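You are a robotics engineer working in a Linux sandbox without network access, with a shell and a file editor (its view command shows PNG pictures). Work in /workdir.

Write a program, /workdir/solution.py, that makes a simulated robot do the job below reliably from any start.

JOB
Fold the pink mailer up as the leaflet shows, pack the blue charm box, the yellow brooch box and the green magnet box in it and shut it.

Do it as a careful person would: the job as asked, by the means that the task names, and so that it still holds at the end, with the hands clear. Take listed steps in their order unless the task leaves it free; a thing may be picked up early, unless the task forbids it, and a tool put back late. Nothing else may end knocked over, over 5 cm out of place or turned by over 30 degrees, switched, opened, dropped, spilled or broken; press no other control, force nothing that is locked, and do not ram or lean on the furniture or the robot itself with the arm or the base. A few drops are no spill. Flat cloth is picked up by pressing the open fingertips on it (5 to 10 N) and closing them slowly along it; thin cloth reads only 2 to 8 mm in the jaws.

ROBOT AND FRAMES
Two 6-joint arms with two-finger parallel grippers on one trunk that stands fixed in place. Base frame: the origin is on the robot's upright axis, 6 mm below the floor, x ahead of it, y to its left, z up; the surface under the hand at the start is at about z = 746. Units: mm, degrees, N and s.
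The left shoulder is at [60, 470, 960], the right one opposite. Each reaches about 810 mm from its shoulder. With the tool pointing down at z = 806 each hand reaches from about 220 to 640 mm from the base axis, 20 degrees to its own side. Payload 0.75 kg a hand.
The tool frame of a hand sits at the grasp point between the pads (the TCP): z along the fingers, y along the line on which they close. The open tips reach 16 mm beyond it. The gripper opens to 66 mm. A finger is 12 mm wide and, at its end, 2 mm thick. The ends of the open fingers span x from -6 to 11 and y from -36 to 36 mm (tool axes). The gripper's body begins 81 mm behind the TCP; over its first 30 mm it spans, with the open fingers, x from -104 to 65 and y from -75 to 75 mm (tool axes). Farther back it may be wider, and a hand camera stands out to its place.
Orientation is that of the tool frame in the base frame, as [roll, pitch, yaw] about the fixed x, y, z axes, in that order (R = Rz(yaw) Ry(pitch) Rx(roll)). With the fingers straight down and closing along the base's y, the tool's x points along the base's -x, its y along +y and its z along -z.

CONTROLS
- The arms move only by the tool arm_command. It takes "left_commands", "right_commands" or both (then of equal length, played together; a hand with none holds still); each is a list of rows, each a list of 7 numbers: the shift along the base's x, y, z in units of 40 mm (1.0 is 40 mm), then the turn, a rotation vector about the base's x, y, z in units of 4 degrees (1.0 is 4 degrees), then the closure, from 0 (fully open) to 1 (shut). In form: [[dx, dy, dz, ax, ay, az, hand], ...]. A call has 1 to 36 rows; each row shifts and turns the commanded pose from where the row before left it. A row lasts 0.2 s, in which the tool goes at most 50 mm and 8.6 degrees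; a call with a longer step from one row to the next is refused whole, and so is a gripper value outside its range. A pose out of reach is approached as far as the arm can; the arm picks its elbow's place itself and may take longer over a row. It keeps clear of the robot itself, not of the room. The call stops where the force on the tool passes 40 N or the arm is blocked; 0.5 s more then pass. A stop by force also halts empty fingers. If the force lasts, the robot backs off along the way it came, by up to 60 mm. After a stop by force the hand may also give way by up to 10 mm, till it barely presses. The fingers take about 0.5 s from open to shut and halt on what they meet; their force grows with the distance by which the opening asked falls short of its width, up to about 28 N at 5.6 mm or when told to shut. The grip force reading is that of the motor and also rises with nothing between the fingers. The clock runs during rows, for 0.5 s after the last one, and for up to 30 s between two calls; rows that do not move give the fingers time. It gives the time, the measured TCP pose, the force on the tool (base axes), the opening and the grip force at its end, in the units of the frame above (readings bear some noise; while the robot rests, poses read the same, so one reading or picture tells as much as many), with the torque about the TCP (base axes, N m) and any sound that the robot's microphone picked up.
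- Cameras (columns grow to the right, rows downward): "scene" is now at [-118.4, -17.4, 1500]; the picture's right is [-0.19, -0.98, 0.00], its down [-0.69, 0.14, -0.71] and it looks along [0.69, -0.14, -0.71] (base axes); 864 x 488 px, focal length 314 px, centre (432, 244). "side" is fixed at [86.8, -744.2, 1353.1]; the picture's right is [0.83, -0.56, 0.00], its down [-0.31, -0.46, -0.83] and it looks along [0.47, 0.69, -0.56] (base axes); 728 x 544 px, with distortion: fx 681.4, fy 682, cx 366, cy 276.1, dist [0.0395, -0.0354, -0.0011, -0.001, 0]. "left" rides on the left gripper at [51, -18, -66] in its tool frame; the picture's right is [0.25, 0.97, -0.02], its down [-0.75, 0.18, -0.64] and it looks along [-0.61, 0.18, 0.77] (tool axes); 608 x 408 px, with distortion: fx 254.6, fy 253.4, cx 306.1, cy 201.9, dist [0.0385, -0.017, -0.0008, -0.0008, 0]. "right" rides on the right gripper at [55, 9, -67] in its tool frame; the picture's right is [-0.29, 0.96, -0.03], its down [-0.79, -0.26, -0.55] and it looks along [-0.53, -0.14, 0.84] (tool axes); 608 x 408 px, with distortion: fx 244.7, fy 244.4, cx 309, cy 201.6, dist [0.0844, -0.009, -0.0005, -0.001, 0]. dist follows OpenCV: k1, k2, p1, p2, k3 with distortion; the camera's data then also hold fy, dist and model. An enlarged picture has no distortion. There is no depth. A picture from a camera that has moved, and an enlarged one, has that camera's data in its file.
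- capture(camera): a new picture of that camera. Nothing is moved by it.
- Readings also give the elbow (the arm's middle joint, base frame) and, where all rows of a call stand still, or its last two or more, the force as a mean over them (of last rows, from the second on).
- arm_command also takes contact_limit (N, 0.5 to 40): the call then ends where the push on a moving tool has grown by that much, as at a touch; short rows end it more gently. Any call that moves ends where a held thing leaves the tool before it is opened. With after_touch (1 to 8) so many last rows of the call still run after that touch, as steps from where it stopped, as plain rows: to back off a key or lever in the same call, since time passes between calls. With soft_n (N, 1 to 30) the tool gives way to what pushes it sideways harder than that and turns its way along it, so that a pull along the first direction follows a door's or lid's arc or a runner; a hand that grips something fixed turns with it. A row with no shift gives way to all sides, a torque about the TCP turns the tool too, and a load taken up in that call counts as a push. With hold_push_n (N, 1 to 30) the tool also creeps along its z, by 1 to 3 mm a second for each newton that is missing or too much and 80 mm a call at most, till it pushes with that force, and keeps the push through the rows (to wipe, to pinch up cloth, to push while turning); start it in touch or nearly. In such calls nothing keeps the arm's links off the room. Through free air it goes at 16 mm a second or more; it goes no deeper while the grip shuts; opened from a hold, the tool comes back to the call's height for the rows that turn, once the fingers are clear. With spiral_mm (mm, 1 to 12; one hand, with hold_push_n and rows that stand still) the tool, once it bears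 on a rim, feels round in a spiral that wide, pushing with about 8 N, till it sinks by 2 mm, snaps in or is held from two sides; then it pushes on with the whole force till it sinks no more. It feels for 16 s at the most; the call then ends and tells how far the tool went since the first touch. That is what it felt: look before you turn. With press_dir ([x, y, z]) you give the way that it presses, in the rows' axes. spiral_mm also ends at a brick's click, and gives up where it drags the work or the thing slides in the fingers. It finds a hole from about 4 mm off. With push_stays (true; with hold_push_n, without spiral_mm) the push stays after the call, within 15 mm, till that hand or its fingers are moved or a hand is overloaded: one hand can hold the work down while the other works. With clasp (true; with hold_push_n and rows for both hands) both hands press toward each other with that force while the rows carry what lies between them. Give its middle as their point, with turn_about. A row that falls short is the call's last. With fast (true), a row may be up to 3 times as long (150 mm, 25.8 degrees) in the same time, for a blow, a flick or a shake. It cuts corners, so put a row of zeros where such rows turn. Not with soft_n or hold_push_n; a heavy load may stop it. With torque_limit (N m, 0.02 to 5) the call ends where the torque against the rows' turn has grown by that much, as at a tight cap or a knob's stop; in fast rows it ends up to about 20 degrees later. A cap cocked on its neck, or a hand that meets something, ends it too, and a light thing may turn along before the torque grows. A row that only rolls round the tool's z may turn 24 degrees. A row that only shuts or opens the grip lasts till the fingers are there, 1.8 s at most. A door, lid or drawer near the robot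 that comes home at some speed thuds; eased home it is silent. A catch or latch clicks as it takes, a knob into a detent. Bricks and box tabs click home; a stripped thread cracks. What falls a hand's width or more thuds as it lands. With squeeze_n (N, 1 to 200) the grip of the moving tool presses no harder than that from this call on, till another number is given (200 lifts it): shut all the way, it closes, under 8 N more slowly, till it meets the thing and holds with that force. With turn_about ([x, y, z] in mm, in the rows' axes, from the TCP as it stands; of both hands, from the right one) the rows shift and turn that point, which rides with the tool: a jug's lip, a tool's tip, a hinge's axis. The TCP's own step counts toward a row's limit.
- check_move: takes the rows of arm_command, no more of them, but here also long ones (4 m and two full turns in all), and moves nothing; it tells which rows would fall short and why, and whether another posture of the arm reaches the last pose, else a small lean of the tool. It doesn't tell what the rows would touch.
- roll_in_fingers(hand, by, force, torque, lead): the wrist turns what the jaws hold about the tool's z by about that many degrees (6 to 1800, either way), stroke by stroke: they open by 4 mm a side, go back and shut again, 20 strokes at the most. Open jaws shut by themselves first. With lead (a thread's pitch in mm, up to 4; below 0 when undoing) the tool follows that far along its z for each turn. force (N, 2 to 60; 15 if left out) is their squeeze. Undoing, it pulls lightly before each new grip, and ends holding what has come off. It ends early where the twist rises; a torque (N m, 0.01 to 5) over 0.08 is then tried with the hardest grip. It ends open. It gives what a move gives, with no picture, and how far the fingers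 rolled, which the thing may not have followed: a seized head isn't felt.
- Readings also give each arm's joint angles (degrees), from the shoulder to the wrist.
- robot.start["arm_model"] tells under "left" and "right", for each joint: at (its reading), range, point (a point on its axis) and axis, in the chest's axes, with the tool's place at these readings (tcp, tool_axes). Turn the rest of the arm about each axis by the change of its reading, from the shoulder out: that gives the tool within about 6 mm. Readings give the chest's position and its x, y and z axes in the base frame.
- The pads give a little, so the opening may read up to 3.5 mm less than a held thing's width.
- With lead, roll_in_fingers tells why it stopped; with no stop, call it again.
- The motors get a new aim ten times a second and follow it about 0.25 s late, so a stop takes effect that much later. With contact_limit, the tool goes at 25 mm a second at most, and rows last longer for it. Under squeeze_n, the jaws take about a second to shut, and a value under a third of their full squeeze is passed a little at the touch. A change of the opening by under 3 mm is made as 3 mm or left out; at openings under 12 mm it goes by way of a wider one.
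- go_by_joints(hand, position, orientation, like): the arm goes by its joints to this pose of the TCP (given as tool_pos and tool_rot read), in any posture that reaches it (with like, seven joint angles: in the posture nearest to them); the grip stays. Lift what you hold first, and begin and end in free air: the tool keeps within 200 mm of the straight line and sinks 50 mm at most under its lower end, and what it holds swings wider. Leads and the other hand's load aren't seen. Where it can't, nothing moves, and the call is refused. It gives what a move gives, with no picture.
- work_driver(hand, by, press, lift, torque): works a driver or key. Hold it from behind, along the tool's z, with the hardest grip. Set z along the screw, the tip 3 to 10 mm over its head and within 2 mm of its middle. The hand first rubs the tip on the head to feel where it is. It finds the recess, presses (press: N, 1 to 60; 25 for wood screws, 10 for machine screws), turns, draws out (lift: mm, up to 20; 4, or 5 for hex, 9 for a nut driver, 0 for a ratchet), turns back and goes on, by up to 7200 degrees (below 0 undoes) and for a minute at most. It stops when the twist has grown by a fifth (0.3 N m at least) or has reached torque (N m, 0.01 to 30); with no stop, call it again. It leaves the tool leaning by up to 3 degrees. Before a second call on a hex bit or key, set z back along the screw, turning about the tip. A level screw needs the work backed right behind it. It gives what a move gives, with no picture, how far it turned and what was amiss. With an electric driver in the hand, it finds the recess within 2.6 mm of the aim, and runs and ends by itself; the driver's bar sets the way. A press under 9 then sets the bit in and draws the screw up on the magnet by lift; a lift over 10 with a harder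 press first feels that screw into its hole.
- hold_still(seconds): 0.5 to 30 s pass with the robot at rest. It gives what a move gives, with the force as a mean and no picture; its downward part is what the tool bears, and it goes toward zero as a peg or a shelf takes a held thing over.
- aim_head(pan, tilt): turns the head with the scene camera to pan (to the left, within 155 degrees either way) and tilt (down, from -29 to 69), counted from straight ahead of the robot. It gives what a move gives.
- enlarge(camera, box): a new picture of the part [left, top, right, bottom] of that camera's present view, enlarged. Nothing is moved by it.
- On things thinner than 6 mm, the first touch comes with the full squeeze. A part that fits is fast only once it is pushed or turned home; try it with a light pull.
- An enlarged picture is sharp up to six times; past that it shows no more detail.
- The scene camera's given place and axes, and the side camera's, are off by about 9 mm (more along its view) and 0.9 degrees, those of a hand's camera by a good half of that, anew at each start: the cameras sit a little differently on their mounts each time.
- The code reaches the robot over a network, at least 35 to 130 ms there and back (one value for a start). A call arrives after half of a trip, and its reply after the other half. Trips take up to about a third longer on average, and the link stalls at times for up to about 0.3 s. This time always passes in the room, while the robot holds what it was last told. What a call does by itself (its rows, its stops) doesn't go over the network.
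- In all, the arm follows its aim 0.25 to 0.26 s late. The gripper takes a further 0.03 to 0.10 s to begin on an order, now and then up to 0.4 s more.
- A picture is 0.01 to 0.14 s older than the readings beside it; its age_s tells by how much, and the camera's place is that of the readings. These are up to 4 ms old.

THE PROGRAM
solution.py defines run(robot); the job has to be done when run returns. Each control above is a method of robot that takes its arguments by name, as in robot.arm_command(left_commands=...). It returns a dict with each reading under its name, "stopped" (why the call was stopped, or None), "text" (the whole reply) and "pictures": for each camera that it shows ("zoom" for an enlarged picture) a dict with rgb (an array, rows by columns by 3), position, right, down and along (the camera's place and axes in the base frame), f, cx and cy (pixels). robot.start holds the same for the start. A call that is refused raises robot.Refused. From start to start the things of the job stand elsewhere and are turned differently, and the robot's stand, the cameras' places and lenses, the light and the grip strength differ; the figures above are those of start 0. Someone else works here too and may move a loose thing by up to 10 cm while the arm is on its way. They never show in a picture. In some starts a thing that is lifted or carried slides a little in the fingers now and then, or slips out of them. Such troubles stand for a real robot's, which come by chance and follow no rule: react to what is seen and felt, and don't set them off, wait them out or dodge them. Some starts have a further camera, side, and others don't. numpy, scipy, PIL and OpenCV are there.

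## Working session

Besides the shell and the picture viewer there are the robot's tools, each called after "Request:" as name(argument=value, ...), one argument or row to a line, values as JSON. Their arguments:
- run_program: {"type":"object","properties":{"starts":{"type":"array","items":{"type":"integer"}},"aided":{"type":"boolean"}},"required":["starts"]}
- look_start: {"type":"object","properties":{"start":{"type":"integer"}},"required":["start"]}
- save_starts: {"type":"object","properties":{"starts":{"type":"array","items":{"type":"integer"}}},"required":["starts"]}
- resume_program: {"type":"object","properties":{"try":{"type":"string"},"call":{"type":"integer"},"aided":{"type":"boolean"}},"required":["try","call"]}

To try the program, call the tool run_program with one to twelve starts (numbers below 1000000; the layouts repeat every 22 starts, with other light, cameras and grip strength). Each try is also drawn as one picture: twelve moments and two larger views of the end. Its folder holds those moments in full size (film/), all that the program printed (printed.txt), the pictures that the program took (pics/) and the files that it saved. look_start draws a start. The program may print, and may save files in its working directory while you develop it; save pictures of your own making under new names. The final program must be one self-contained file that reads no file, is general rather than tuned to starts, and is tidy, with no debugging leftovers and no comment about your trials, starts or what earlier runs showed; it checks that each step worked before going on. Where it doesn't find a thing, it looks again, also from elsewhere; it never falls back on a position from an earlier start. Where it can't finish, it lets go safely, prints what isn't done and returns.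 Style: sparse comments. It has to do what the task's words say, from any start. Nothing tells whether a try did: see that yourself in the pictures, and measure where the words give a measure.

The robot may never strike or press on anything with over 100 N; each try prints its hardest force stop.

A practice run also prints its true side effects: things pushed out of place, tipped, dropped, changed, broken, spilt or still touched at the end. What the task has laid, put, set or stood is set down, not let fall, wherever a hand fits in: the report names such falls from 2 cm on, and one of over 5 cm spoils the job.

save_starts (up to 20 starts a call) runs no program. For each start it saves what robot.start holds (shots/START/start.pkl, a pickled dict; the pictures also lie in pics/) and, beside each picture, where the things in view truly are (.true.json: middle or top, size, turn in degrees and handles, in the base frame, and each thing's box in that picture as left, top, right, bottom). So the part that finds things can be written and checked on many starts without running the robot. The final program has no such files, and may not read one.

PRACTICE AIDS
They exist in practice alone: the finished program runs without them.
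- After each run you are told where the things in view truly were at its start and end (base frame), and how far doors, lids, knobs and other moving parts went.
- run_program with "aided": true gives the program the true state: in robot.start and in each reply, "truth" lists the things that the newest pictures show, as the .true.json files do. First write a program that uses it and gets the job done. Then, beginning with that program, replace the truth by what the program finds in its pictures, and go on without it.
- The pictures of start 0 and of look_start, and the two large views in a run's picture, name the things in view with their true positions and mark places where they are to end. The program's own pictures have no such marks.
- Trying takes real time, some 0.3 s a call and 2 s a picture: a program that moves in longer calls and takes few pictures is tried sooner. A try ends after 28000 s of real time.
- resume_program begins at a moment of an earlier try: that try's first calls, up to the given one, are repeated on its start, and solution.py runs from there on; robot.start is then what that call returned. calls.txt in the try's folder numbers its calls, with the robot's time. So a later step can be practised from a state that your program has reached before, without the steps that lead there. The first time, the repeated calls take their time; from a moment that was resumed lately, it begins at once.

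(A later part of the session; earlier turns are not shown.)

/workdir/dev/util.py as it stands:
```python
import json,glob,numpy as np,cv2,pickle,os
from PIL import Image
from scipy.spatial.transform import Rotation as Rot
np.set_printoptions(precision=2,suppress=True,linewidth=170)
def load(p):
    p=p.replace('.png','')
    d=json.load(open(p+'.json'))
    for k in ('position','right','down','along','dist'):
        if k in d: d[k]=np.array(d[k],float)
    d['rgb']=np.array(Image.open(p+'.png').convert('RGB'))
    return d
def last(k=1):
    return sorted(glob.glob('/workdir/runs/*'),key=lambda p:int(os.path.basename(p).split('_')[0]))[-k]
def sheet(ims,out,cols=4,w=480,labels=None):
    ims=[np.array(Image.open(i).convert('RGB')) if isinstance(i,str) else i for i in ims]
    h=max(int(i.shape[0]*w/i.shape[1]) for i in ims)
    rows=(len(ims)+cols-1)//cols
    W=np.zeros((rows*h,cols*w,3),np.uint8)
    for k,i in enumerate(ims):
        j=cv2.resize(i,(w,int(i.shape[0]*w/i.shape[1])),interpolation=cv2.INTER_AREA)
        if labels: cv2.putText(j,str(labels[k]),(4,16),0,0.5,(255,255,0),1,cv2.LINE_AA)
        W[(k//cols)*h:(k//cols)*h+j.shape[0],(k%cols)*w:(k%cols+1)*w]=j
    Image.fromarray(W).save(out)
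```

View /workdir/pics/s.png

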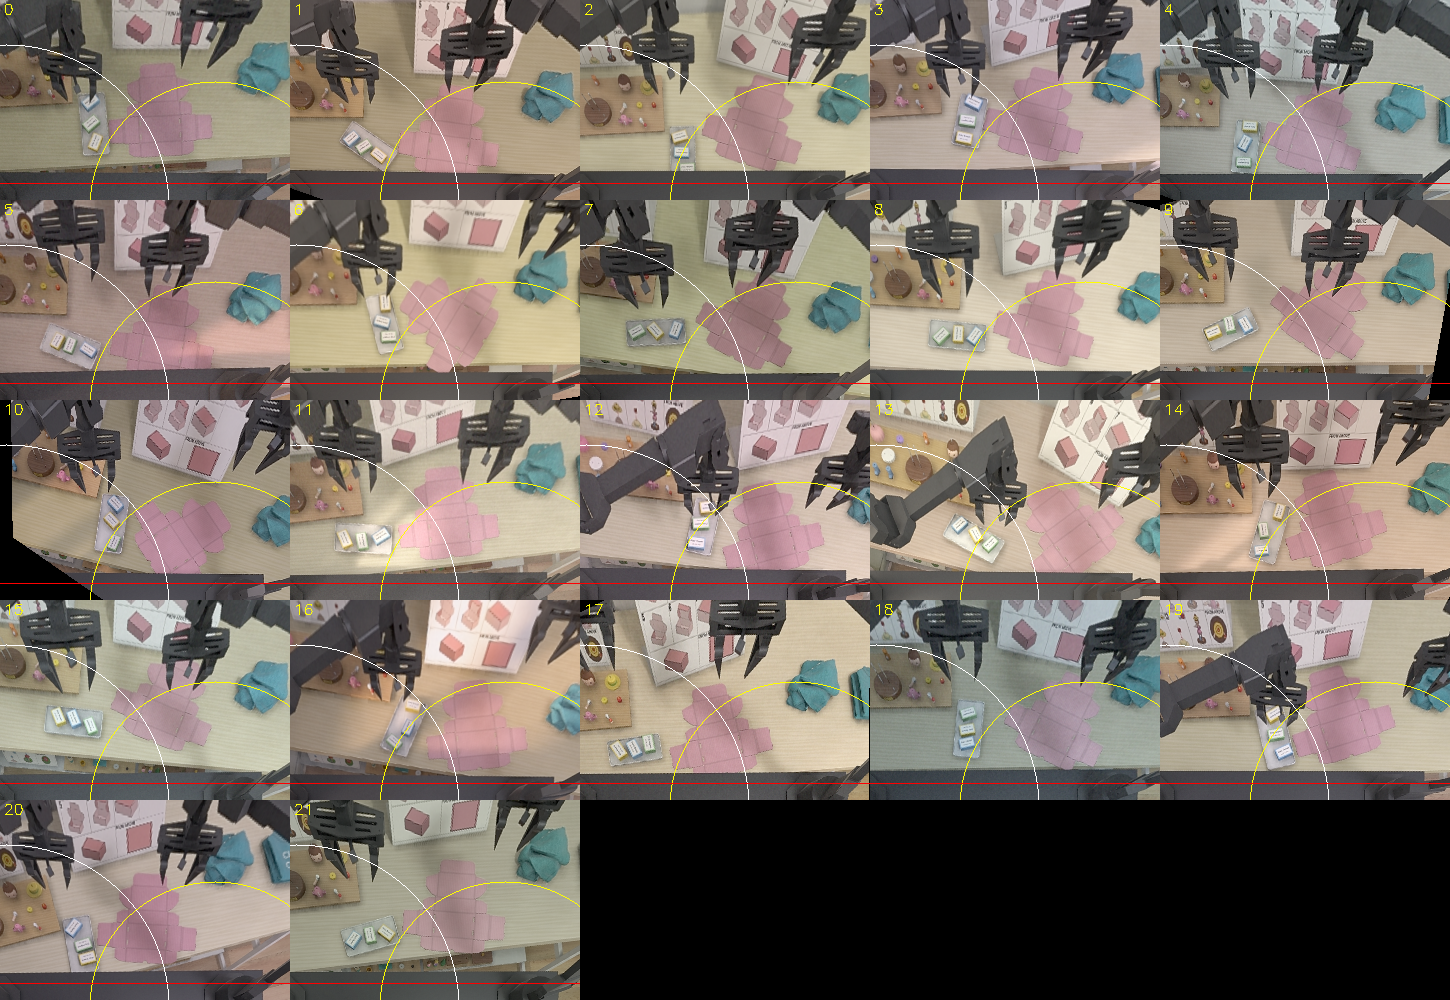

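```bash
cd /workdir && ls && cat src/a_arm.py && cat b.sh l.sh s.sh
```

```text
__pycache__
b.sh
dev
exp
l.sh
pics
runs
s.sh
shots
solution.py
src
start0
"""Folds a roll-end mailer, packs three small boxes in it and shuts it.

Lengths are in mm and angles in degrees. The world frame is the base frame with z = 0 on the table.
"""
from collections import namedtuple

import cv2
import numpy as np
from scipy.optimize import least_squares
from scipy.spatial.transform import Rotation

TABLE = np.array([0.0, 0.0, 742.0])  # first guess only; the cameras measure the true height
X, Y, Z = np.eye(3)


class Trouble(Exception):
    """A step did not work."""


class OutOfReach(Trouble):
    """A path leaves the arm's range."""


def vec(*values):
    return np.array(values, float)


def unit(v):
    return v / (np.linalg.norm(v, axis=-1, keepdims=True) + 1e-12)


def cs(angle):
    return np.cos(np.radians(angle)), np.sin(np.radians(angle))


def bearing(y, x):
    return np.degrees(np.arctan2(y, x))


def wrap(angle, period=360):
    return (angle + period / 2) % period - period / 2


def rx(angle):
    c, s = cs(angle)
    return np.array([[1, 0, 0], [0, c, -s], [0, s, c]])


def ry(angle):
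    c, s = cs(angle)
    return np.array([[c, 0, s], [0, 1, 0], [-s, 0, c]])


def rz(angle):
    c, s = cs(angle)
    return np.array([[c, -s, 0], [s, c, 0], [0, 0, 1]])


def turn(rotvec):
    return cv2.Rodrigues(np.radians(np.asarray(rotvec, float)))[0]


def rotvec(R):
    return Rotation.from_matrix(R).as_rotvec(degrees=True)


def apply(frame, points):
    return np.asarray(points, float) @ frame[1].T + frame[0]


def compose(a, b):
    return a[1] @ b[0] + a[0], a[1] @ b[1]


def invert(frame):
    return -frame[0] @ frame[1], frame[1].T


# ---------------------------------------------------------------- arms

UPPER_ARM, CRANK, FOREARM, HAND = 305.94, 11.31, 300.0, 199.7
TIP = vec(2.85, 0, 16)  # midway between the fingers' ends, from the TCP
OPEN = 66.0
DOWN = ry(180)
STIFFNESS = vec(130, 190, 260, 45, 55, 30)  # N m / rad
JOINT_LOW = vec(-170, -100, 35, -171, -102, -171)
JOINT_HIGH = vec(170, 67, 160, 171, 123, 171)
Way = namedtuple("Way", "p R gap push", defaults=(None, np.zeros(3)))


def chain(q, side):
    """The TCP's pose, and each joint's axis and place."""
    shoulder = vec(60, -470 * side, 960)
    waist = rz(side * q[0])
    elbow = shoulder + (waist @ ry(q[1] + CRANK))[:, 2] * UPPER_ARM
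    fore = waist @ ry(q[1] + q[2]) @ rz(side * q[3])
    wrist = elbow + fore[:, 2] * FOREARM
    R = fore @ ry(q[4]) @ rz(side * q[5])
    axes = np.array([side * Z, waist[:, 1], waist[:, 1], side * fore[:, 2], fore[:, 1], side * R[:, 2]])
    return wrist + R[:, 2] * HAND, R, axes, np.array([shoulder, shoulder, elbow, wrist, wrist, wrist])


def solve_joints(p, R, side, near=None):
    w = p - R[:, 2] * HAND - vec(60, -470 * side, 960)
    d = np.linalg.norm(w)
    heading, slope = bearing(w[1], w[0]), bearing(np.hypot(w[0], w[1]), w[2])
    a, b = (np.degrees(np.arccos(np.clip((m * m + d * d - n * n) / (2 * m * d), -1, 1)))
            for m, n in ((UPPER_ARM, FOREARM), (FOREARM, UPPER_ARM)))
    W = (rz(heading) @ ry(slope + b)).T @ R
    q = vec(side * heading, slope - a - CRANK, a + b + CRANK, side * bearing(W[1, 2], W[0, 2]),
            bearing(np.hypot(W[0, 2], W[1, 2]), W[2, 2]), side * bearing(W[2, 1], -W[2, 0]))
    if near is None:
        return q
    options = [near + wrap(o - near) for o in (q, q * [1, 1, 1, 1, -1, 1] + [0, 0, 0, 180, 0, 180])]
    return min(options, key=lambda o: np.abs(o - near).sum())


class Servo:
    """Learns how far the soft joints trail their command, and leads them by that much."""

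    def __init__(self, side):
        self.side = side
        # the command's offset (6), the joints' dead bands (6), their sag (5), the band's growth with load
        self.state = np.r_[np.zeros(6), 0.16, 0.65, 0.45, 0.12, 0.2, 0.2, -0.2, -0.12, 0, 0, 0, 0.06]
        self.cov = np.diag(np.r_[4, 4, 6, 1, 1, 1, 0.07, 0.25, 0.15, 0.1, 0.1, 0.1,
                                 0.08, 0.08, 0.5, 0.5, 1, 0.02] ** 2)

    def terms(self, q, sense):
        """Maps the state to the lead of the TCP's position and orientation."""
        p, R, axes, places = chain(q, self.side)
        J = np.r_[np.radians(np.cross(axes, p - places)).T, axes.T]
        load = np.zeros(6)
        for mass, centre, n in ((0.8, 0.35 * places[1] + 0.65 * places[2], 2), (0.7, places[2:4].mean(0), 3),
                                (0.75, places[3] + R @ [-20, 0, 100], 6)):
            load[:n] -= 0.00981 * mass * np.cross(axes, centre - places)[:n, 2]
        offset = np.eye(6)
        offset[3:, 3:] = R
        return np.c_[offset, J * sense, (J * load)[:, 1:], J[:, 1] * sense[1] * abs(load[1])]

    def command(self, q, sense):
        p, R = chain(q, self.side)[:2]
        lead = self.terms(q, sense) @ self.state
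        return p + lead[:3], turn(lead[3:]) @ R

    def give(self, q, push):
        """How far the joints yield when the fingers' ends push with this force."""
        p, R, axes, places = chain(q, self.side)
        return np.degrees(np.cross(axes, p + R @ TIP - places) @ push / 1000 / STIFFNESS)

    def drift(self, mm):
        self.cov[:6, :6] += np.diag([mm ** 2] * 3 + [(mm / 7) ** 2] * 3)

    def learn(self, q, sense, reached):
        p, R = chain(q, self.side)[:2]
        H = self.terms(q, sense)
        gain = self.cov @ H.T @ np.linalg.inv(H @ self.cov @ H.T + np.diag([0.7, 0.7, 1.0] + [0.06] * 3))
        self.state += gain @ np.r_[p - reached[0], rotvec(R @ reached[1].T)]
        self.cov -= gain @ H @ self.cov


class Arm:
    """One arm. Its poses are those of the point between the fingers' ends, in the world frame."""

    def __init__(self, robot, name):
        self.robot, self.name = robot, name
        self.side = 1 if name == "right" else -1
        self.base = (-TABLE, np.eye(3))
        self.zeros = np.zeros(6)
        self.mount = None
        self.servo = Servo(self.side)
        self.note(robot.start)
        self.goal, self.sense = self.joints.copy(), np.zeros(6)
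        self.sent = self.servo.command(self.goal, self.sense)
        self.gap, self.push = OPEN, np.zeros(3)

    def note(self, reply):
        self.reply = reply
        self.reading = (vec(*reply[self.name + "_tool_pos"]),
                        Rotation.from_euler("xyz", reply[self.name + "_tool_rot"], degrees=True).as_matrix())
        self.joints = solve_joints(*self.reading, self.side, np.delete(reply[self.name + "_joint angles"], 2))
        self.width = reply[self.name + "_grip_width"]

    def forward(self, q):
        p, R = chain(q + self.zeros, self.side)[:2]
        return compose(self.base, (p + R @ TIP, R))

    def inverse(self, p, R, near=None):
        p, R = compose(invert(self.base), (p - R @ TIP, R))
        return solve_joints(p, R, self.side, near) - self.zeros

    @property
    def pose(self):
        return self.forward(self.joints)

    @property
    def aim(self):
        return self.forward(self.goal)

    @property
    def shoulder(self):
        return apply(self.base, vec(60, -470 * self.side, 960))

    def trace(self, path, q):
        """Joint angles, opening and push in small steps along a list of Way."""
        extra = np.r_[self.gap, self.push]
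        steps = [np.r_[q, extra]]
        p0, R0 = self.forward(q)
        for p, R, gap, push in path:
            swing, new = rotvec(R @ R0.T), np.r_[extra[0] if gap is None else gap, push]
            n = int(max(np.linalg.norm(p - p0) / 8, np.linalg.norm(swing) / 3)) + 1
            for t in np.arange(1, n + 1) / n:
                q = self.inverse(p0 + (p - p0) * t, turn(swing * t) @ R0, q)
                steps.append(np.r_[q, extra + (new - extra) * t])
            p0, R0, extra = p, R, new
        return np.array(steps)

    def move(self, path, speed=60, free=False):
        """Follows a path; free says that it ends in the air."""
        steps = self.trace(path, self.goal)
        if joint_margin(steps[1:, :6]) < -1.5:
            raise OutOfReach(f"the {self.name} arm cannot follow its path")
        return self.play(steps, speed, free)

    def play(self, steps, speed, free):
        points = np.array([self.forward(s[:6])[0] for s in steps])
        change = np.abs(np.diff(steps, axis=0))
        spans = np.max([np.linalg.norm(np.diff(points, axis=0), axis=1) / speed,
                        change[:, :6].max(axis=1) / min(34.0, 10 + speed / 3),
                        change[:, 6] / 60, change[:, 7:].max(axis=1) / 15], axis=0) + 1e-6
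        clock = np.r_[0, np.cumsum(spans)]
        n = int(clock[-1] / 0.2) + 3
        pace = np.minimum(1, np.minimum(np.arange(1, n + 1) / 2, (np.arange(n, 0, -1) - 0.6) / 3))
        rows, last = [], self.goal + self.servo.give(self.goal, self.push)
        for t in np.cumsum(pace) / pace.sum() * clock[-1]:
            step = vec(*(np.interp(t, clock, column) for column in steps.T))
            self.goal, self.gap, self.push = step[:6], step[6], step[7:]
            q = self.goal + self.servo.give(self.goal, self.push)
            self.sense, last = np.clip(self.sense + (q - last) / 0.06, -1, 1), q
            rows += self.rows_to(*self.servo.command(q, self.sense))
        heard = ""
        for part in np.array_split(rows + [[0.0] * 6 + rows[-1][6:]], len(rows) // 36 + 1):
            heard += self.send(part.tolist())
        if free:
            self.servo.learn(self.goal, self.sense, self.reading)
        return heard

    def rows_to(self, p, R):
        shift, swing = p - self.sent[0], rotvec(R @ self.sent[1].T)
        n = int(max(np.linalg.norm(shift) / 48, np.linalg.norm(swing) / 8.4)) + 1
        self.sent = (p, R)
        return [[*shift / 40 / n, *swing / 4 / n, np.clip(1 - self.gap / OPEN, 0, 1)]] * n

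    def send(self, rows, **options):
        self.note(self.robot.arm_command(**{self.name + "_commands": rows}, **options))
        self.servo.drift(0.5)
        if self.reply["stopped"] or "out of reach" in self.reply["text"]:
            self.goal, self.sense, self.push = self.joints.copy(), np.zeros(6), np.zeros(3)
            self.sent = self.servo.command(self.goal, self.sense)
            self.servo.drift(8)
            raise Trouble(f"the {self.name} arm was stopped: {self.reply['stopped'] or 'out of reach'}")
        return self.reply["text"]

    def grip(self, gap, **options):
        self.gap = gap
        return self.send([[0.0] * 6 + [float(np.clip(1 - gap / OPEN, 0, 1))]] * 2, **options)

    def shift(self, by, speed=60, free=True):
        p, R = self.aim
        return self.move([Way(p + by, R)], speed, free)

    def swing(self, p, R, gap=None, q=None):
        """Goes through free air by the joints, raised where that way would sag."""
        q = self.inverse(p, R) if q is None else q
        if joint_margin(q) < -1.5:
            raise OutOfReach(f"the {self.name} arm cannot reach its aim")
        start = self.aim[0]
        steps = np.linspace(np.r_[self.goal, self.gap, self.push], np.r_[q, self.gap if gap is None else gap, 0, 0, 0], 30)
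        for step, on_line in zip(steps[1:], np.linspace(start, p, 30)[1:]):
            for _ in range(4):
                tcp, _, axes, places = chain(step[:6], self.side)
                J = np.radians(np.cross(axes[:3], tcp - places[:3])).T
                step[:3] += np.linalg.solve(J.T @ J + 0.3 * np.eye(3), J.T @ (on_line - self.forward(step[:6])[0]))
                step[:3] = np.clip(step[:3], JOINT_LOW[:3] - 1.5, JOINT_HIGH[:3] + 1.5)
        self.play(steps, 180, True)

    def park(self):
        self.swing(vec(330, -500 * self.side, 300), DOWN, OPEN)


def joint_margin(q):
    return min((q - JOINT_LOW).min(), (JOINT_HIGH - q).min())


#!/bin/bash
cd /workdir; cat src/[a-z]_*.py src/dbg.py "$@" > solution.py; python3 -m py_compile solution.py
#!/bin/bash
cd /workdir/runs; n=$(ls | cut -d_ -f1 | sort -n | tail -1); for d in ${n}_*; do echo "== $d"; cat $d/log.txt; done
#!/bin/bash
# contact sheet of the snaps of the last run: s.sh cols width from to [run]
cd /workdir/dev; python3 -c "
from util import *
d='/workdir/runs/$5' if '$5' else last()
f=sorted(glob.glob(d+'/s*.jpg'))[${3:-0}:${4:-99}]
sheet([(255*(np.array(Image.open(i))/255.)**.8).astype('u1') for i in f],'/workdir/pics/s.png',${1:-4},${2:-360},[os.path.basename(i)[1:-4] for i in f])"
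```

```bash
cd /workdir && cat src/b_vis.py src/dbg.py exp/h.py
```

```text
# ---------------------------------------------------------------- cameras

BOARD = 3.0
HALF_OUTLINE = [
    [(-119.5, 12), (-119.5, 90.5)], [(-117.4, 92), (-115.5, 118), (-101.6, 142.6), (-64, 142.6)],
    [(-58, 144), (-58, 157.8)], [(-53.9, 163), (-50.9, 224.3), (-41, 224.3)], [(-18, 224.3), (18, 224.3)],
    [(41, 224.3), (50.9, 224.3), (53.9, 163)], [(58, 157.8), (58, 144)],
    [(64, 142.6), (101.6, 142.6), (115.5, 118), (117.2, 95)],
    [(128, 101.8), (140.6, 116.4), (155.2, 127.8), (168.8, 136.2), (203.8, 136.2), (222.2, 84)],
    [(232, 77.5), (268, 77.5)], [(286, 60), (286, 0)]]
HALF_SLOTS = [[(41, 89.1), (18, 89.1)], [(18, 84.7), (41, 84.7)],
              [(-18, 89.1), (-41, 89.1)], [(-41, 84.7), (-18, 84.7)]]


class View:
    """A picture with its camera's pose (frame) and lens."""

    def __init__(self, picture):
        self.rgb = np.asarray(picture["rgb"]).astype(np.float32)
        axes = np.column_stack([picture["right"], picture["down"], picture["along"]])
        self.told = (vec(*picture["position"]), Rotation.from_matrix(axes).as_matrix())
        self.frame = (self.told[0] - TABLE, self.told[1])
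        self.focal = vec(picture["f"], picture.get("fy", picture["f"]))
        self.centre = vec(picture["cx"], picture["cy"]) - 0.5
        self.dist = vec(*picture.get("dist", np.zeros(5)))
        self.size = vec(*self.rgb.shape[1::-1])

    def project(self, points, frame=None):
        p, R = frame or self.frame
        local = (points - p) @ R
        xy = local[..., :2] / np.maximum(local[..., 2:], 1.0)
        if self.dist.any():
            k1, k2, p1, p2, _ = self.dist
            r2 = np.minimum((xy * xy).sum(-1, keepdims=True), 3)
            xy = xy * (1 + k1 * r2 + k2 * r2 * r2 + 2 * np.clip(xy @ [p2, p1], -0.1, 0.1)[..., None]) + r2 * [p2, p1]
        return xy * self.focal + self.centre

    def inside(self, pixels, border=4):
        return ((pixels > border) & (pixels < self.size - 1 - border)).all(-1)

    def plan(self, corner, shape, step, height):
        """The picture laid onto a level plane: rows run along x and columns along y."""
        i, j = np.indices(shape)
        pixels = self.project(np.dstack([corner[0] + i * step, corner[1] + j * step, 0 * i + height]))
        return sample(self.rgb, pixels) * self.inside(pixels, 0)[..., None]


def sample(image, pixels):
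    pixels = np.clip(pixels, -1e4, 1e4).astype(np.float32)
    return cv2.remap(image, pixels[..., 0], pixels[..., 1], cv2.INTER_LINEAR, borderMode=cv2.BORDER_REPLICATE)


def blur(image, sigma):
    return cv2.GaussianBlur(image, (0, 0), sigma)


def pinkness(rgb):
    return np.log(rgb + 12) @ np.float32([1, -2, 1])


def robot_mask(rgb, size, grow):
    """Where the black robot shows."""
    level = blur(rgb, 1).max(axis=2)
    dark = np.uint8(level < 0.42 * np.percentile(level, 75))
    dark = cv2.morphologyEx(dark, cv2.MORPH_OPEN, np.ones((size, size)))
    return cv2.dilate(dark, np.ones((grow, grow)))


def nudged(frame, x):
    return frame[0] + x[:3], turn(x[3:6]) @ frame[1]


def find_steps(image, pixels, normals, span, dark_bias=False):
    """The strongest fall of the image along each normal: its place and its size."""
    s = np.arange(-span, span + 0.1, 0.5)
    profile = sample(image, pixels[:, None] + normals[:, None] * s[:, None])
    fall = np.zeros_like(profile)
    fall[:, 2:-2] = profile[:, :-4] - profile[:, 4:]
    merit = fall * (1 - 0.4 * np.abs(s) / span)
    if dark_bias:
        merit /= (np.roll(profile, -4, axis=1) + 10) ** 1.5
    best = merit.argmax(axis=1)
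    size = fall[np.arange(len(best)), best]
    weight = np.clip(fall - 0.4 * size[:, None], 0, None) * (np.abs(s - s[best, None]) < 2.6)
    return pixels + normals * (weight @ s / (weight.sum(axis=1) + 1e-9))[:, None], size


def edge_samples(lines):
    points, normals = [], []
    for line in lines:
        for a, b in zip(np.array(line), np.array(line[1:])):
            d, length = unit(b - a), np.linalg.norm(b - a)
            for t in np.linspace(2.5, length - 2.5, int(length / 3.5)):
                for s in (1, -1):
                    points.append([*(a + d * t) * [1, s], BOARD])
                    normals.append([-d[1], d[0] * s, 0])
    return np.array(points), np.array(normals)


def match_outline(view, frame, spans):
    """Refines the camera's pose in the frame of the flat blank. Also gives that pose's weight matrix."""
    chroma = blur(view.rgb, 0.5) @ np.float32([1, -2, 1])
    hidden = robot_mask(view.rgb, 9, 11)
    for span in spans:
        points, outward = edge_samples(HALF_OUTLINE + (HALF_SLOTS if span < 6 else []))
        pixels = view.project(points, frame)
        along = unit(view.project(points + np.cross(outward, Z), frame) - pixels)
        normals = along[:, ::-1] * [-1, 1]
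        normals *= np.sign(((view.project(points + outward, frame) - pixels) * normals).sum(1))[:, None]
        found, size = find_steps(chroma, pixels, normals, span)
        use = view.inside(pixels) & (size > 7) & (sample(hidden, found[None])[0] == 0)
        if use.sum() < 60:
            raise Trouble("too little of the blank is in view")

        def misses(x):
            off = view.project(points[use], nudged(frame, x)) - found[use]
            return np.r_[(off * normals[use]).sum(1), x[:3] * (0.3 if span > 8 else 0.01)]

        fit = least_squares(misses, np.zeros(6), loss="cauchy", f_scale=max(0.5, span / 8), max_nfev=25)
        frame = nudged(frame, fit.x)
    if np.mean(np.abs(fit.fun) < 0.7) < 0.75:
        raise Trouble("the blank's outline does not match")
    return frame, np.linalg.cholesky(fit.jac.T @ fit.jac + 1e-6 * np.eye(6)).T


def spot_blank(view):
    """Rough frame of the flat blank, by matching its shape to the pink on the table."""
    step, corner, reach = 6, vec(-200, -1000), 54
    rgb = view.plan(corner, (220, 300), step, BOARD)
    known = 1 - robot_mask(rgb + 1, 3, 3).astype(np.float32)
    known *= rgb.max(axis=2) > 0
    pink = pinkness(rgb) * known
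    half = np.concatenate(HALF_OUTLINE)
    outline = np.r_[half, half[::-1] * [1, -1]]
    best = (-1, None, None)
    for yaw in range(-180, 180, 4):
        body = np.zeros((2 * reach + 1,) * 2, np.float32)
        cv2.fillPoly(body, [np.int32(np.round(outline @ rz(yaw)[:2, :2].T / step + reach))[:, ::-1].copy()], 1)
        inner, outer = body - cv2.erode(body, np.ones((9, 9))), cv2.dilate(body, np.ones((9, 9))) - body
        seen = [cv2.filter2D(known, -1, k, borderType=cv2.BORDER_CONSTANT) for k in (inner, outer)]
        means = [cv2.filter2D(pink, -1, k, borderType=cv2.BORDER_CONSTANT) / (n + 1) for k, n in zip((inner, outer), seen)]
        score = (means[0] - means[1]) * seen[0] / inner.sum()
        if score.max() > best[0]:
            best = (score.max(), np.unravel_index(score.argmax(), score.shape), yaw)
    if best[0] < 0.06:
        raise Trouble("the flat mailer is not in view")
    return vec(*corner + step * np.array(best[1]), 0), rz(best[2])


def finger_corners(gap, side, length=42):
    """Corners of the end of one finger, from the point between the fingers' ends."""
    return np.array([[x, side * (gap / 2 + y), -back] for back in (0, length) for x, y in (
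        (-5.2 - 0.367 * back, 0.5 + 0.103 * back), (5.2 + 0.2 * back, 0.5 + 0.103 * back),
        (5.2 + 0.2 * back, 2 + 0.438 * back), (-5.2 - 0.367 * back, 2 + 0.438 * back))])


def match_fingers(view, grey, told, gap):
    """The hand camera's pose on the gripper, from the outline of the open fingers."""
    x = np.zeros(6)
    for span in (36, 24, 12, 6, 4, 3):
        points, found, normals = [], [], []
        for side in (1, -1):
            corners = finger_corners(gap, side)
            pixels = view.project(corners, nudged(told, x))
            hull = cv2.convexHull(np.float32(pixels), returnPoints=False)[:, 0]
            for a, b in zip(hull, np.roll(hull, 1)):
                length = np.linalg.norm(pixels[a] - pixels[b])
                if min(a, b) > 3 or length < 6:
                    continue
                t = np.linspace(2.5 / length, 1 - 2.5 / length, max(8, int(length / 5)))[:, None]
                edge = corners[a] + (corners[b] - corners[a]) * t
                normal = unit(pixels[b] - pixels[a])[::-1] * [1, -1]
                normal = np.tile(normal * np.sign(normal @ (pixels.mean(0) - pixels[a])), (len(t), 1))
                at, size = find_steps(grey, view.project(edge, nudged(told, x)), normal, span, True)
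                for store, values in ((points, edge), (found, at), (normals, normal)):
                    store.extend(values[size > 8])

        def misses(x):
            off = view.project(np.array(points), nudged(told, x)) - found
            return np.r_[(off * normals).sum(1), x * vec(1, 1, 1, 12, 12, 12) * span / 24]

        fit = least_squares(misses, x, loss="soft_l1", f_scale=span / 6)
        x = fit.x
    if np.median(np.abs(fit.fun)) > 0.6:
        raise Trouble("the fingers are not where the hand camera should see them")
    return nudged(told, x)


class Head:
    """The scene camera, with its mounting error taken out."""

    def __init__(self, robot):
        self.robot = robot
        self.error = (np.zeros(3), np.eye(3))
        self.wide = View(robot.start["pictures"]["scene"])

    def corrected(self, picture):
        view = View(picture)
        view.frame = compose(view.frame, self.error)
        return view

    def face(self, point):
        d = point - self.wide.frame[0]
        self.robot.aim_head(pan=float(bearing(d[1], d[0])), tilt=float(min(68, bearing(-d[2], np.hypot(*d[:2])))))
        return self.look()

    def look(self):
        self.wide = self.corrected(self.robot.capture(camera="scene")["pictures"]["scene"])
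        return self.wide

    def zoom(self, points):
        """An enlarged view that holds these points."""
        pixels = self.wide.project(np.asarray(points))
        size = self.wide.size * np.clip((np.ptp(pixels, axis=0) / self.wide.size).max(), 1 / 6, 1)
        corner = np.clip((pixels.min(0) + pixels.max(0) - size) / 2, 0, self.wide.size - size)
        box = [float(v) for v in (*corner, *corner + size)]
        return self.corrected(self.robot.enlarge(camera="scene", box=box)["pictures"]["zoom"])

    def find_blank(self, calibrate=False):
        """The frame of the flat blank: x towards its lid, y to its left."""
        blank = spot_blank(self.look())
        view = self.zoom(apply(blank, [(-150, 160, 0), (-150, -160, 0), (320, 100, 0), (320, -100, 0),
                                       (-80, 255, 0), (80, 255, 0), (-80, -255, 0), (80, -255, 0)]))
        camera, _ = match_outline(view, compose(invert(blank), view.frame), (30, 20, 12, 8, 5, 4))
        p, R = compose(view.frame, invert(camera))
        blank = (p * [1, 1, 0], rz(bearing(R[1, 0], R[0, 0])))
        if calibrate:
            change = compose(invert(view.frame), compose(blank, camera))
            self.error = compose(self.error, change)
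            self.wide.frame = compose(self.wide.frame, change)
        return blank


def survey_poses(arm, blank):
    """Poses in reach, in varied postures, from which the hand camera sees the blank."""
    rng = np.random.default_rng(0)
    options = []
    for _ in range(4000):
        R = turn(vec(*rng.uniform(-45, 45, 2), 0)) @ rz(rng.uniform(-180, 180)) @ DOWN
        sight = R @ unit(vec(-0.25, 0, 1))
        distance = rng.uniform(130, 380)
        p = apply(blank, vec(30, -20 * arm.side, 0)) - sight * distance
        q = arm.inverse(p, R)
        if (sight[2] < -0.5 and R[2, 2] < -0.6 and p[2] > 110 and 270 < p[0] < 520 and joint_margin(q) > 6
                and q[4] > 25 and abs(q[5]) < 130):
            options.append((distance, q))
    options = [q for _, q in sorted(options, key=lambda o: o[0])[:max(40, len(options) // 3)]]
    chosen = options[:1]
    while 0 < len(chosen) < 9:
        chosen.append(max(options, key=lambda q: np.linalg.norm((q - chosen) * [1, 1, 1, 1, 1, 0.4], axis=1).min()))
    route = [arm.goal]
    while chosen:
        route.append(chosen.pop(int(np.abs(chosen - route[-1]).max(axis=1).argmin())))
    return route[1:]


def survey(arm, blank):
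    shots = []
    for q in survey_poses(arm, blank):
        arm.swing(*arm.forward(q), OPEN, q)
        view = View(arm.robot.capture(camera=arm.name)["pictures"][arm.name])
        shots.append((view, arm.joints, compose(invert(compose(arm.reading, (TIP, np.eye(3)))), view.told)))
    return shots


def calibrate_arm(arm, blank, shots):
    """Finds the joints' zero errors and the arm's place from hand-camera views of the blank."""
    if len(shots) < 5:
        raise Trouble(f"the {arm.name} hand cannot look at the blank")
    told = (np.mean([s[2][0] for s in shots], axis=0),
            Rotation.from_matrix([s[2][1] for s in shots]).mean().as_matrix())
    grey = blur(np.mean([s[0].rgb.mean(axis=2) for s in shots], axis=0), 0.5)
    arm.mount = mount = match_fingers(shots[0][0], grey, told, arm.width)
    spread = vec(20, 20, 20, 1, 1, 3, 2, 2, 2, 8, 5, 5, 0.15, 0.15, 0.15, 0.3, 0.3, 0.3)

    def camera(q):
        return compose(invert(blank), compose(arm.forward(q), arm.mount))

    def misses(x):
        arm.base, arm.zeros = (x[:3] - turn(x[3:6]) @ TABLE, turn(x[3:6])), x[6:12]
        arm.mount = compose((x[12:15], turn(x[15:])), mount)
        out = [x / spread * 0.5]
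        for q, (p, R), weight in seen:
            at = camera(q)
            out.append(weight @ np.r_[at[0] - p, rotvec(at[1] @ R.T)])
        return np.concatenate(out)

    x, matched = np.zeros(18), {}
    for _ in range(3):
        for i, (view, q, _) in enumerate(shots):
            try:
                if i not in matched:
                    frame, weight = match_outline(view, camera(q), (45, 30, 18, 10, 5, 4))
                    cov = np.linalg.inv(weight.T @ weight) / 4 + np.diag([0.3] * 3 + [0.01] * 3)
                    matched[i] = (q, frame, np.linalg.cholesky(np.linalg.inv(cov)).T)
            except Trouble:
                continue
        seen = list(matched.values())
        x = least_squares(misses, x, loss="soft_l1").x
        errors = np.linalg.norm(misses(x)[18:].reshape(-1, 6), axis=1)
        matched = {i: matched[i] for i, error in zip(matched, errors) if error < 4}
        if len(matched) == len(shots):
            break
    log("cal", arm.name, len(matched), errors, x)
    if len(matched) < 5:
        raise Trouble(f"the {arm.name} hand's views of the blank do not agree")


import pickle, os, time
from PIL import Image
np.set_printoptions(precision=1, suppress=True, linewidth=200)
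_T0 = time.time()
def log(*a):
    with open('log.txt', 'a') as f: print(*[round(float(v), 2) if isinstance(v, (float, np.floating)) else v for v in a], file=f)
class Rec:
    def __init__(s, robot): s._r = robot; s.start = robot.start; s.Refused = robot.Refused; s.n = 0; s.T = {}; s.t = 0; s.note(robot.start)
    def note(s, r):
        s.t = r.get('time', s.t)
        for t in r.get('truth') or []: s.T[t['name'].replace('pink mailer ', '')] = dict(t, n=s.n)
    def __getattr__(s, k):
        def f(**kw):
            s.n += 1; r = getattr(s._r, k)(**kw); s.note(r)
            if k == 'arm_command':
                x = [l for l in r['text'].split('\n') if not l.startswith(('time', 'left_', 'left joints allow', 'right_', 'right joints allow', 'chest', 'head'))]
                if x: log('   !', s.n, x)
            return r
        return f
SH = {'front wall': 'F', 'back wall': 'B', 'lid': 'lid', 'tuck flap': 'tuck'}
for _s in ('left', 'right'):
    for _a, _b in (('front ear', 'fe'), ('back ear', 'be'), ('outer wall', 'o'), ('wall top', 't'), ('inner wall', 'i'), ('lid wing', 'w')): SH[_s + ' ' + _a] = _s[0].upper() + _b
def truth(robot):
    T = robot.T
    if 'pink mailer' not in T: return ''
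    m = T['pink mailer']
    return f"M{[int(v) for v in m['centre']]} y{m['yaw']+90:.0f} t{m['tilt']} " + ' '.join(f"{b}={T[a]['now']:.0f}{'' if T[a]['n']==robot.n else '?'}" for a, b in SH.items() if a in T and abs(T[a]['now']) > .5)
class _P(pickle.Pickler):
    def persistent_id(s, o):
        if isinstance(o, Rec): return 'robot'
        if isinstance(o, type) and o.__module__ == Rec.__module__: return o.__name__
def save(robot, name, obj):
    n = robot.n + getattr(Rec, 'base', 0)
    with open(f'{name}.pkl', 'wb') as f: _P(f).dump((n, obj))
    log('CHECKPOINT', name, os.path.basename(os.getcwd()), 'call', n, 't', robot.t, 'real', round(time.time() - _T0))
def restore(robot, path):
    u = pickle.Unpickler(open(f'/workdir/runs/{path}.pkl', 'rb')); u.persistent_load = lambda k: robot if k == 'robot' else globals()[k]
    Rec.base, obj = u.load(); return obj
def snap(robot, side, p, r, tag):
    px = side.project(np.array(p)); k = r * side.focal[0] / np.linalg.norm(p - side.frame[0]); k = np.clip(k, 60, 360); s = vec(k, k * .747) * 2; c = np.clip(px - s / 2, 0, side.size - s)
    im = robot.enlarge(camera='side', box=[float(v) for v in (*c, *c + s)])['pictures']['zoom']['rgb']
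    Image.fromarray(im).save(f's{robot.n:03d}_{tag}.jpg')


Arm.push = np.zeros(3)
def shot(robot, head, p, tag, r=60):
    v = head.zoom([p + r * X, p - r * X, p + r * Y, p - r * Y]); c = v.project(p).astype(int); k = int(r * v.focal[0] / np.linalg.norm(p - v.frame[0]))
    Image.fromarray(np.uint8(v.rgb)).crop((c[0] - k * 1.25, c[1] - k, c[0] + k * 1.25, c[1] + k)).save(f's{robot.n:03d}_{tag}.jpg')


def hand(z, y):
    z = unit(np.asarray(z, float)); y = unit(y - z * (z @ y)); return np.column_stack([np.cross(y, z), y, z])
def best(arm, p, R):
    return max((R, R @ rz(180)), key=lambda Q: -abs(arm.inverse(p, Q)[5]))
```

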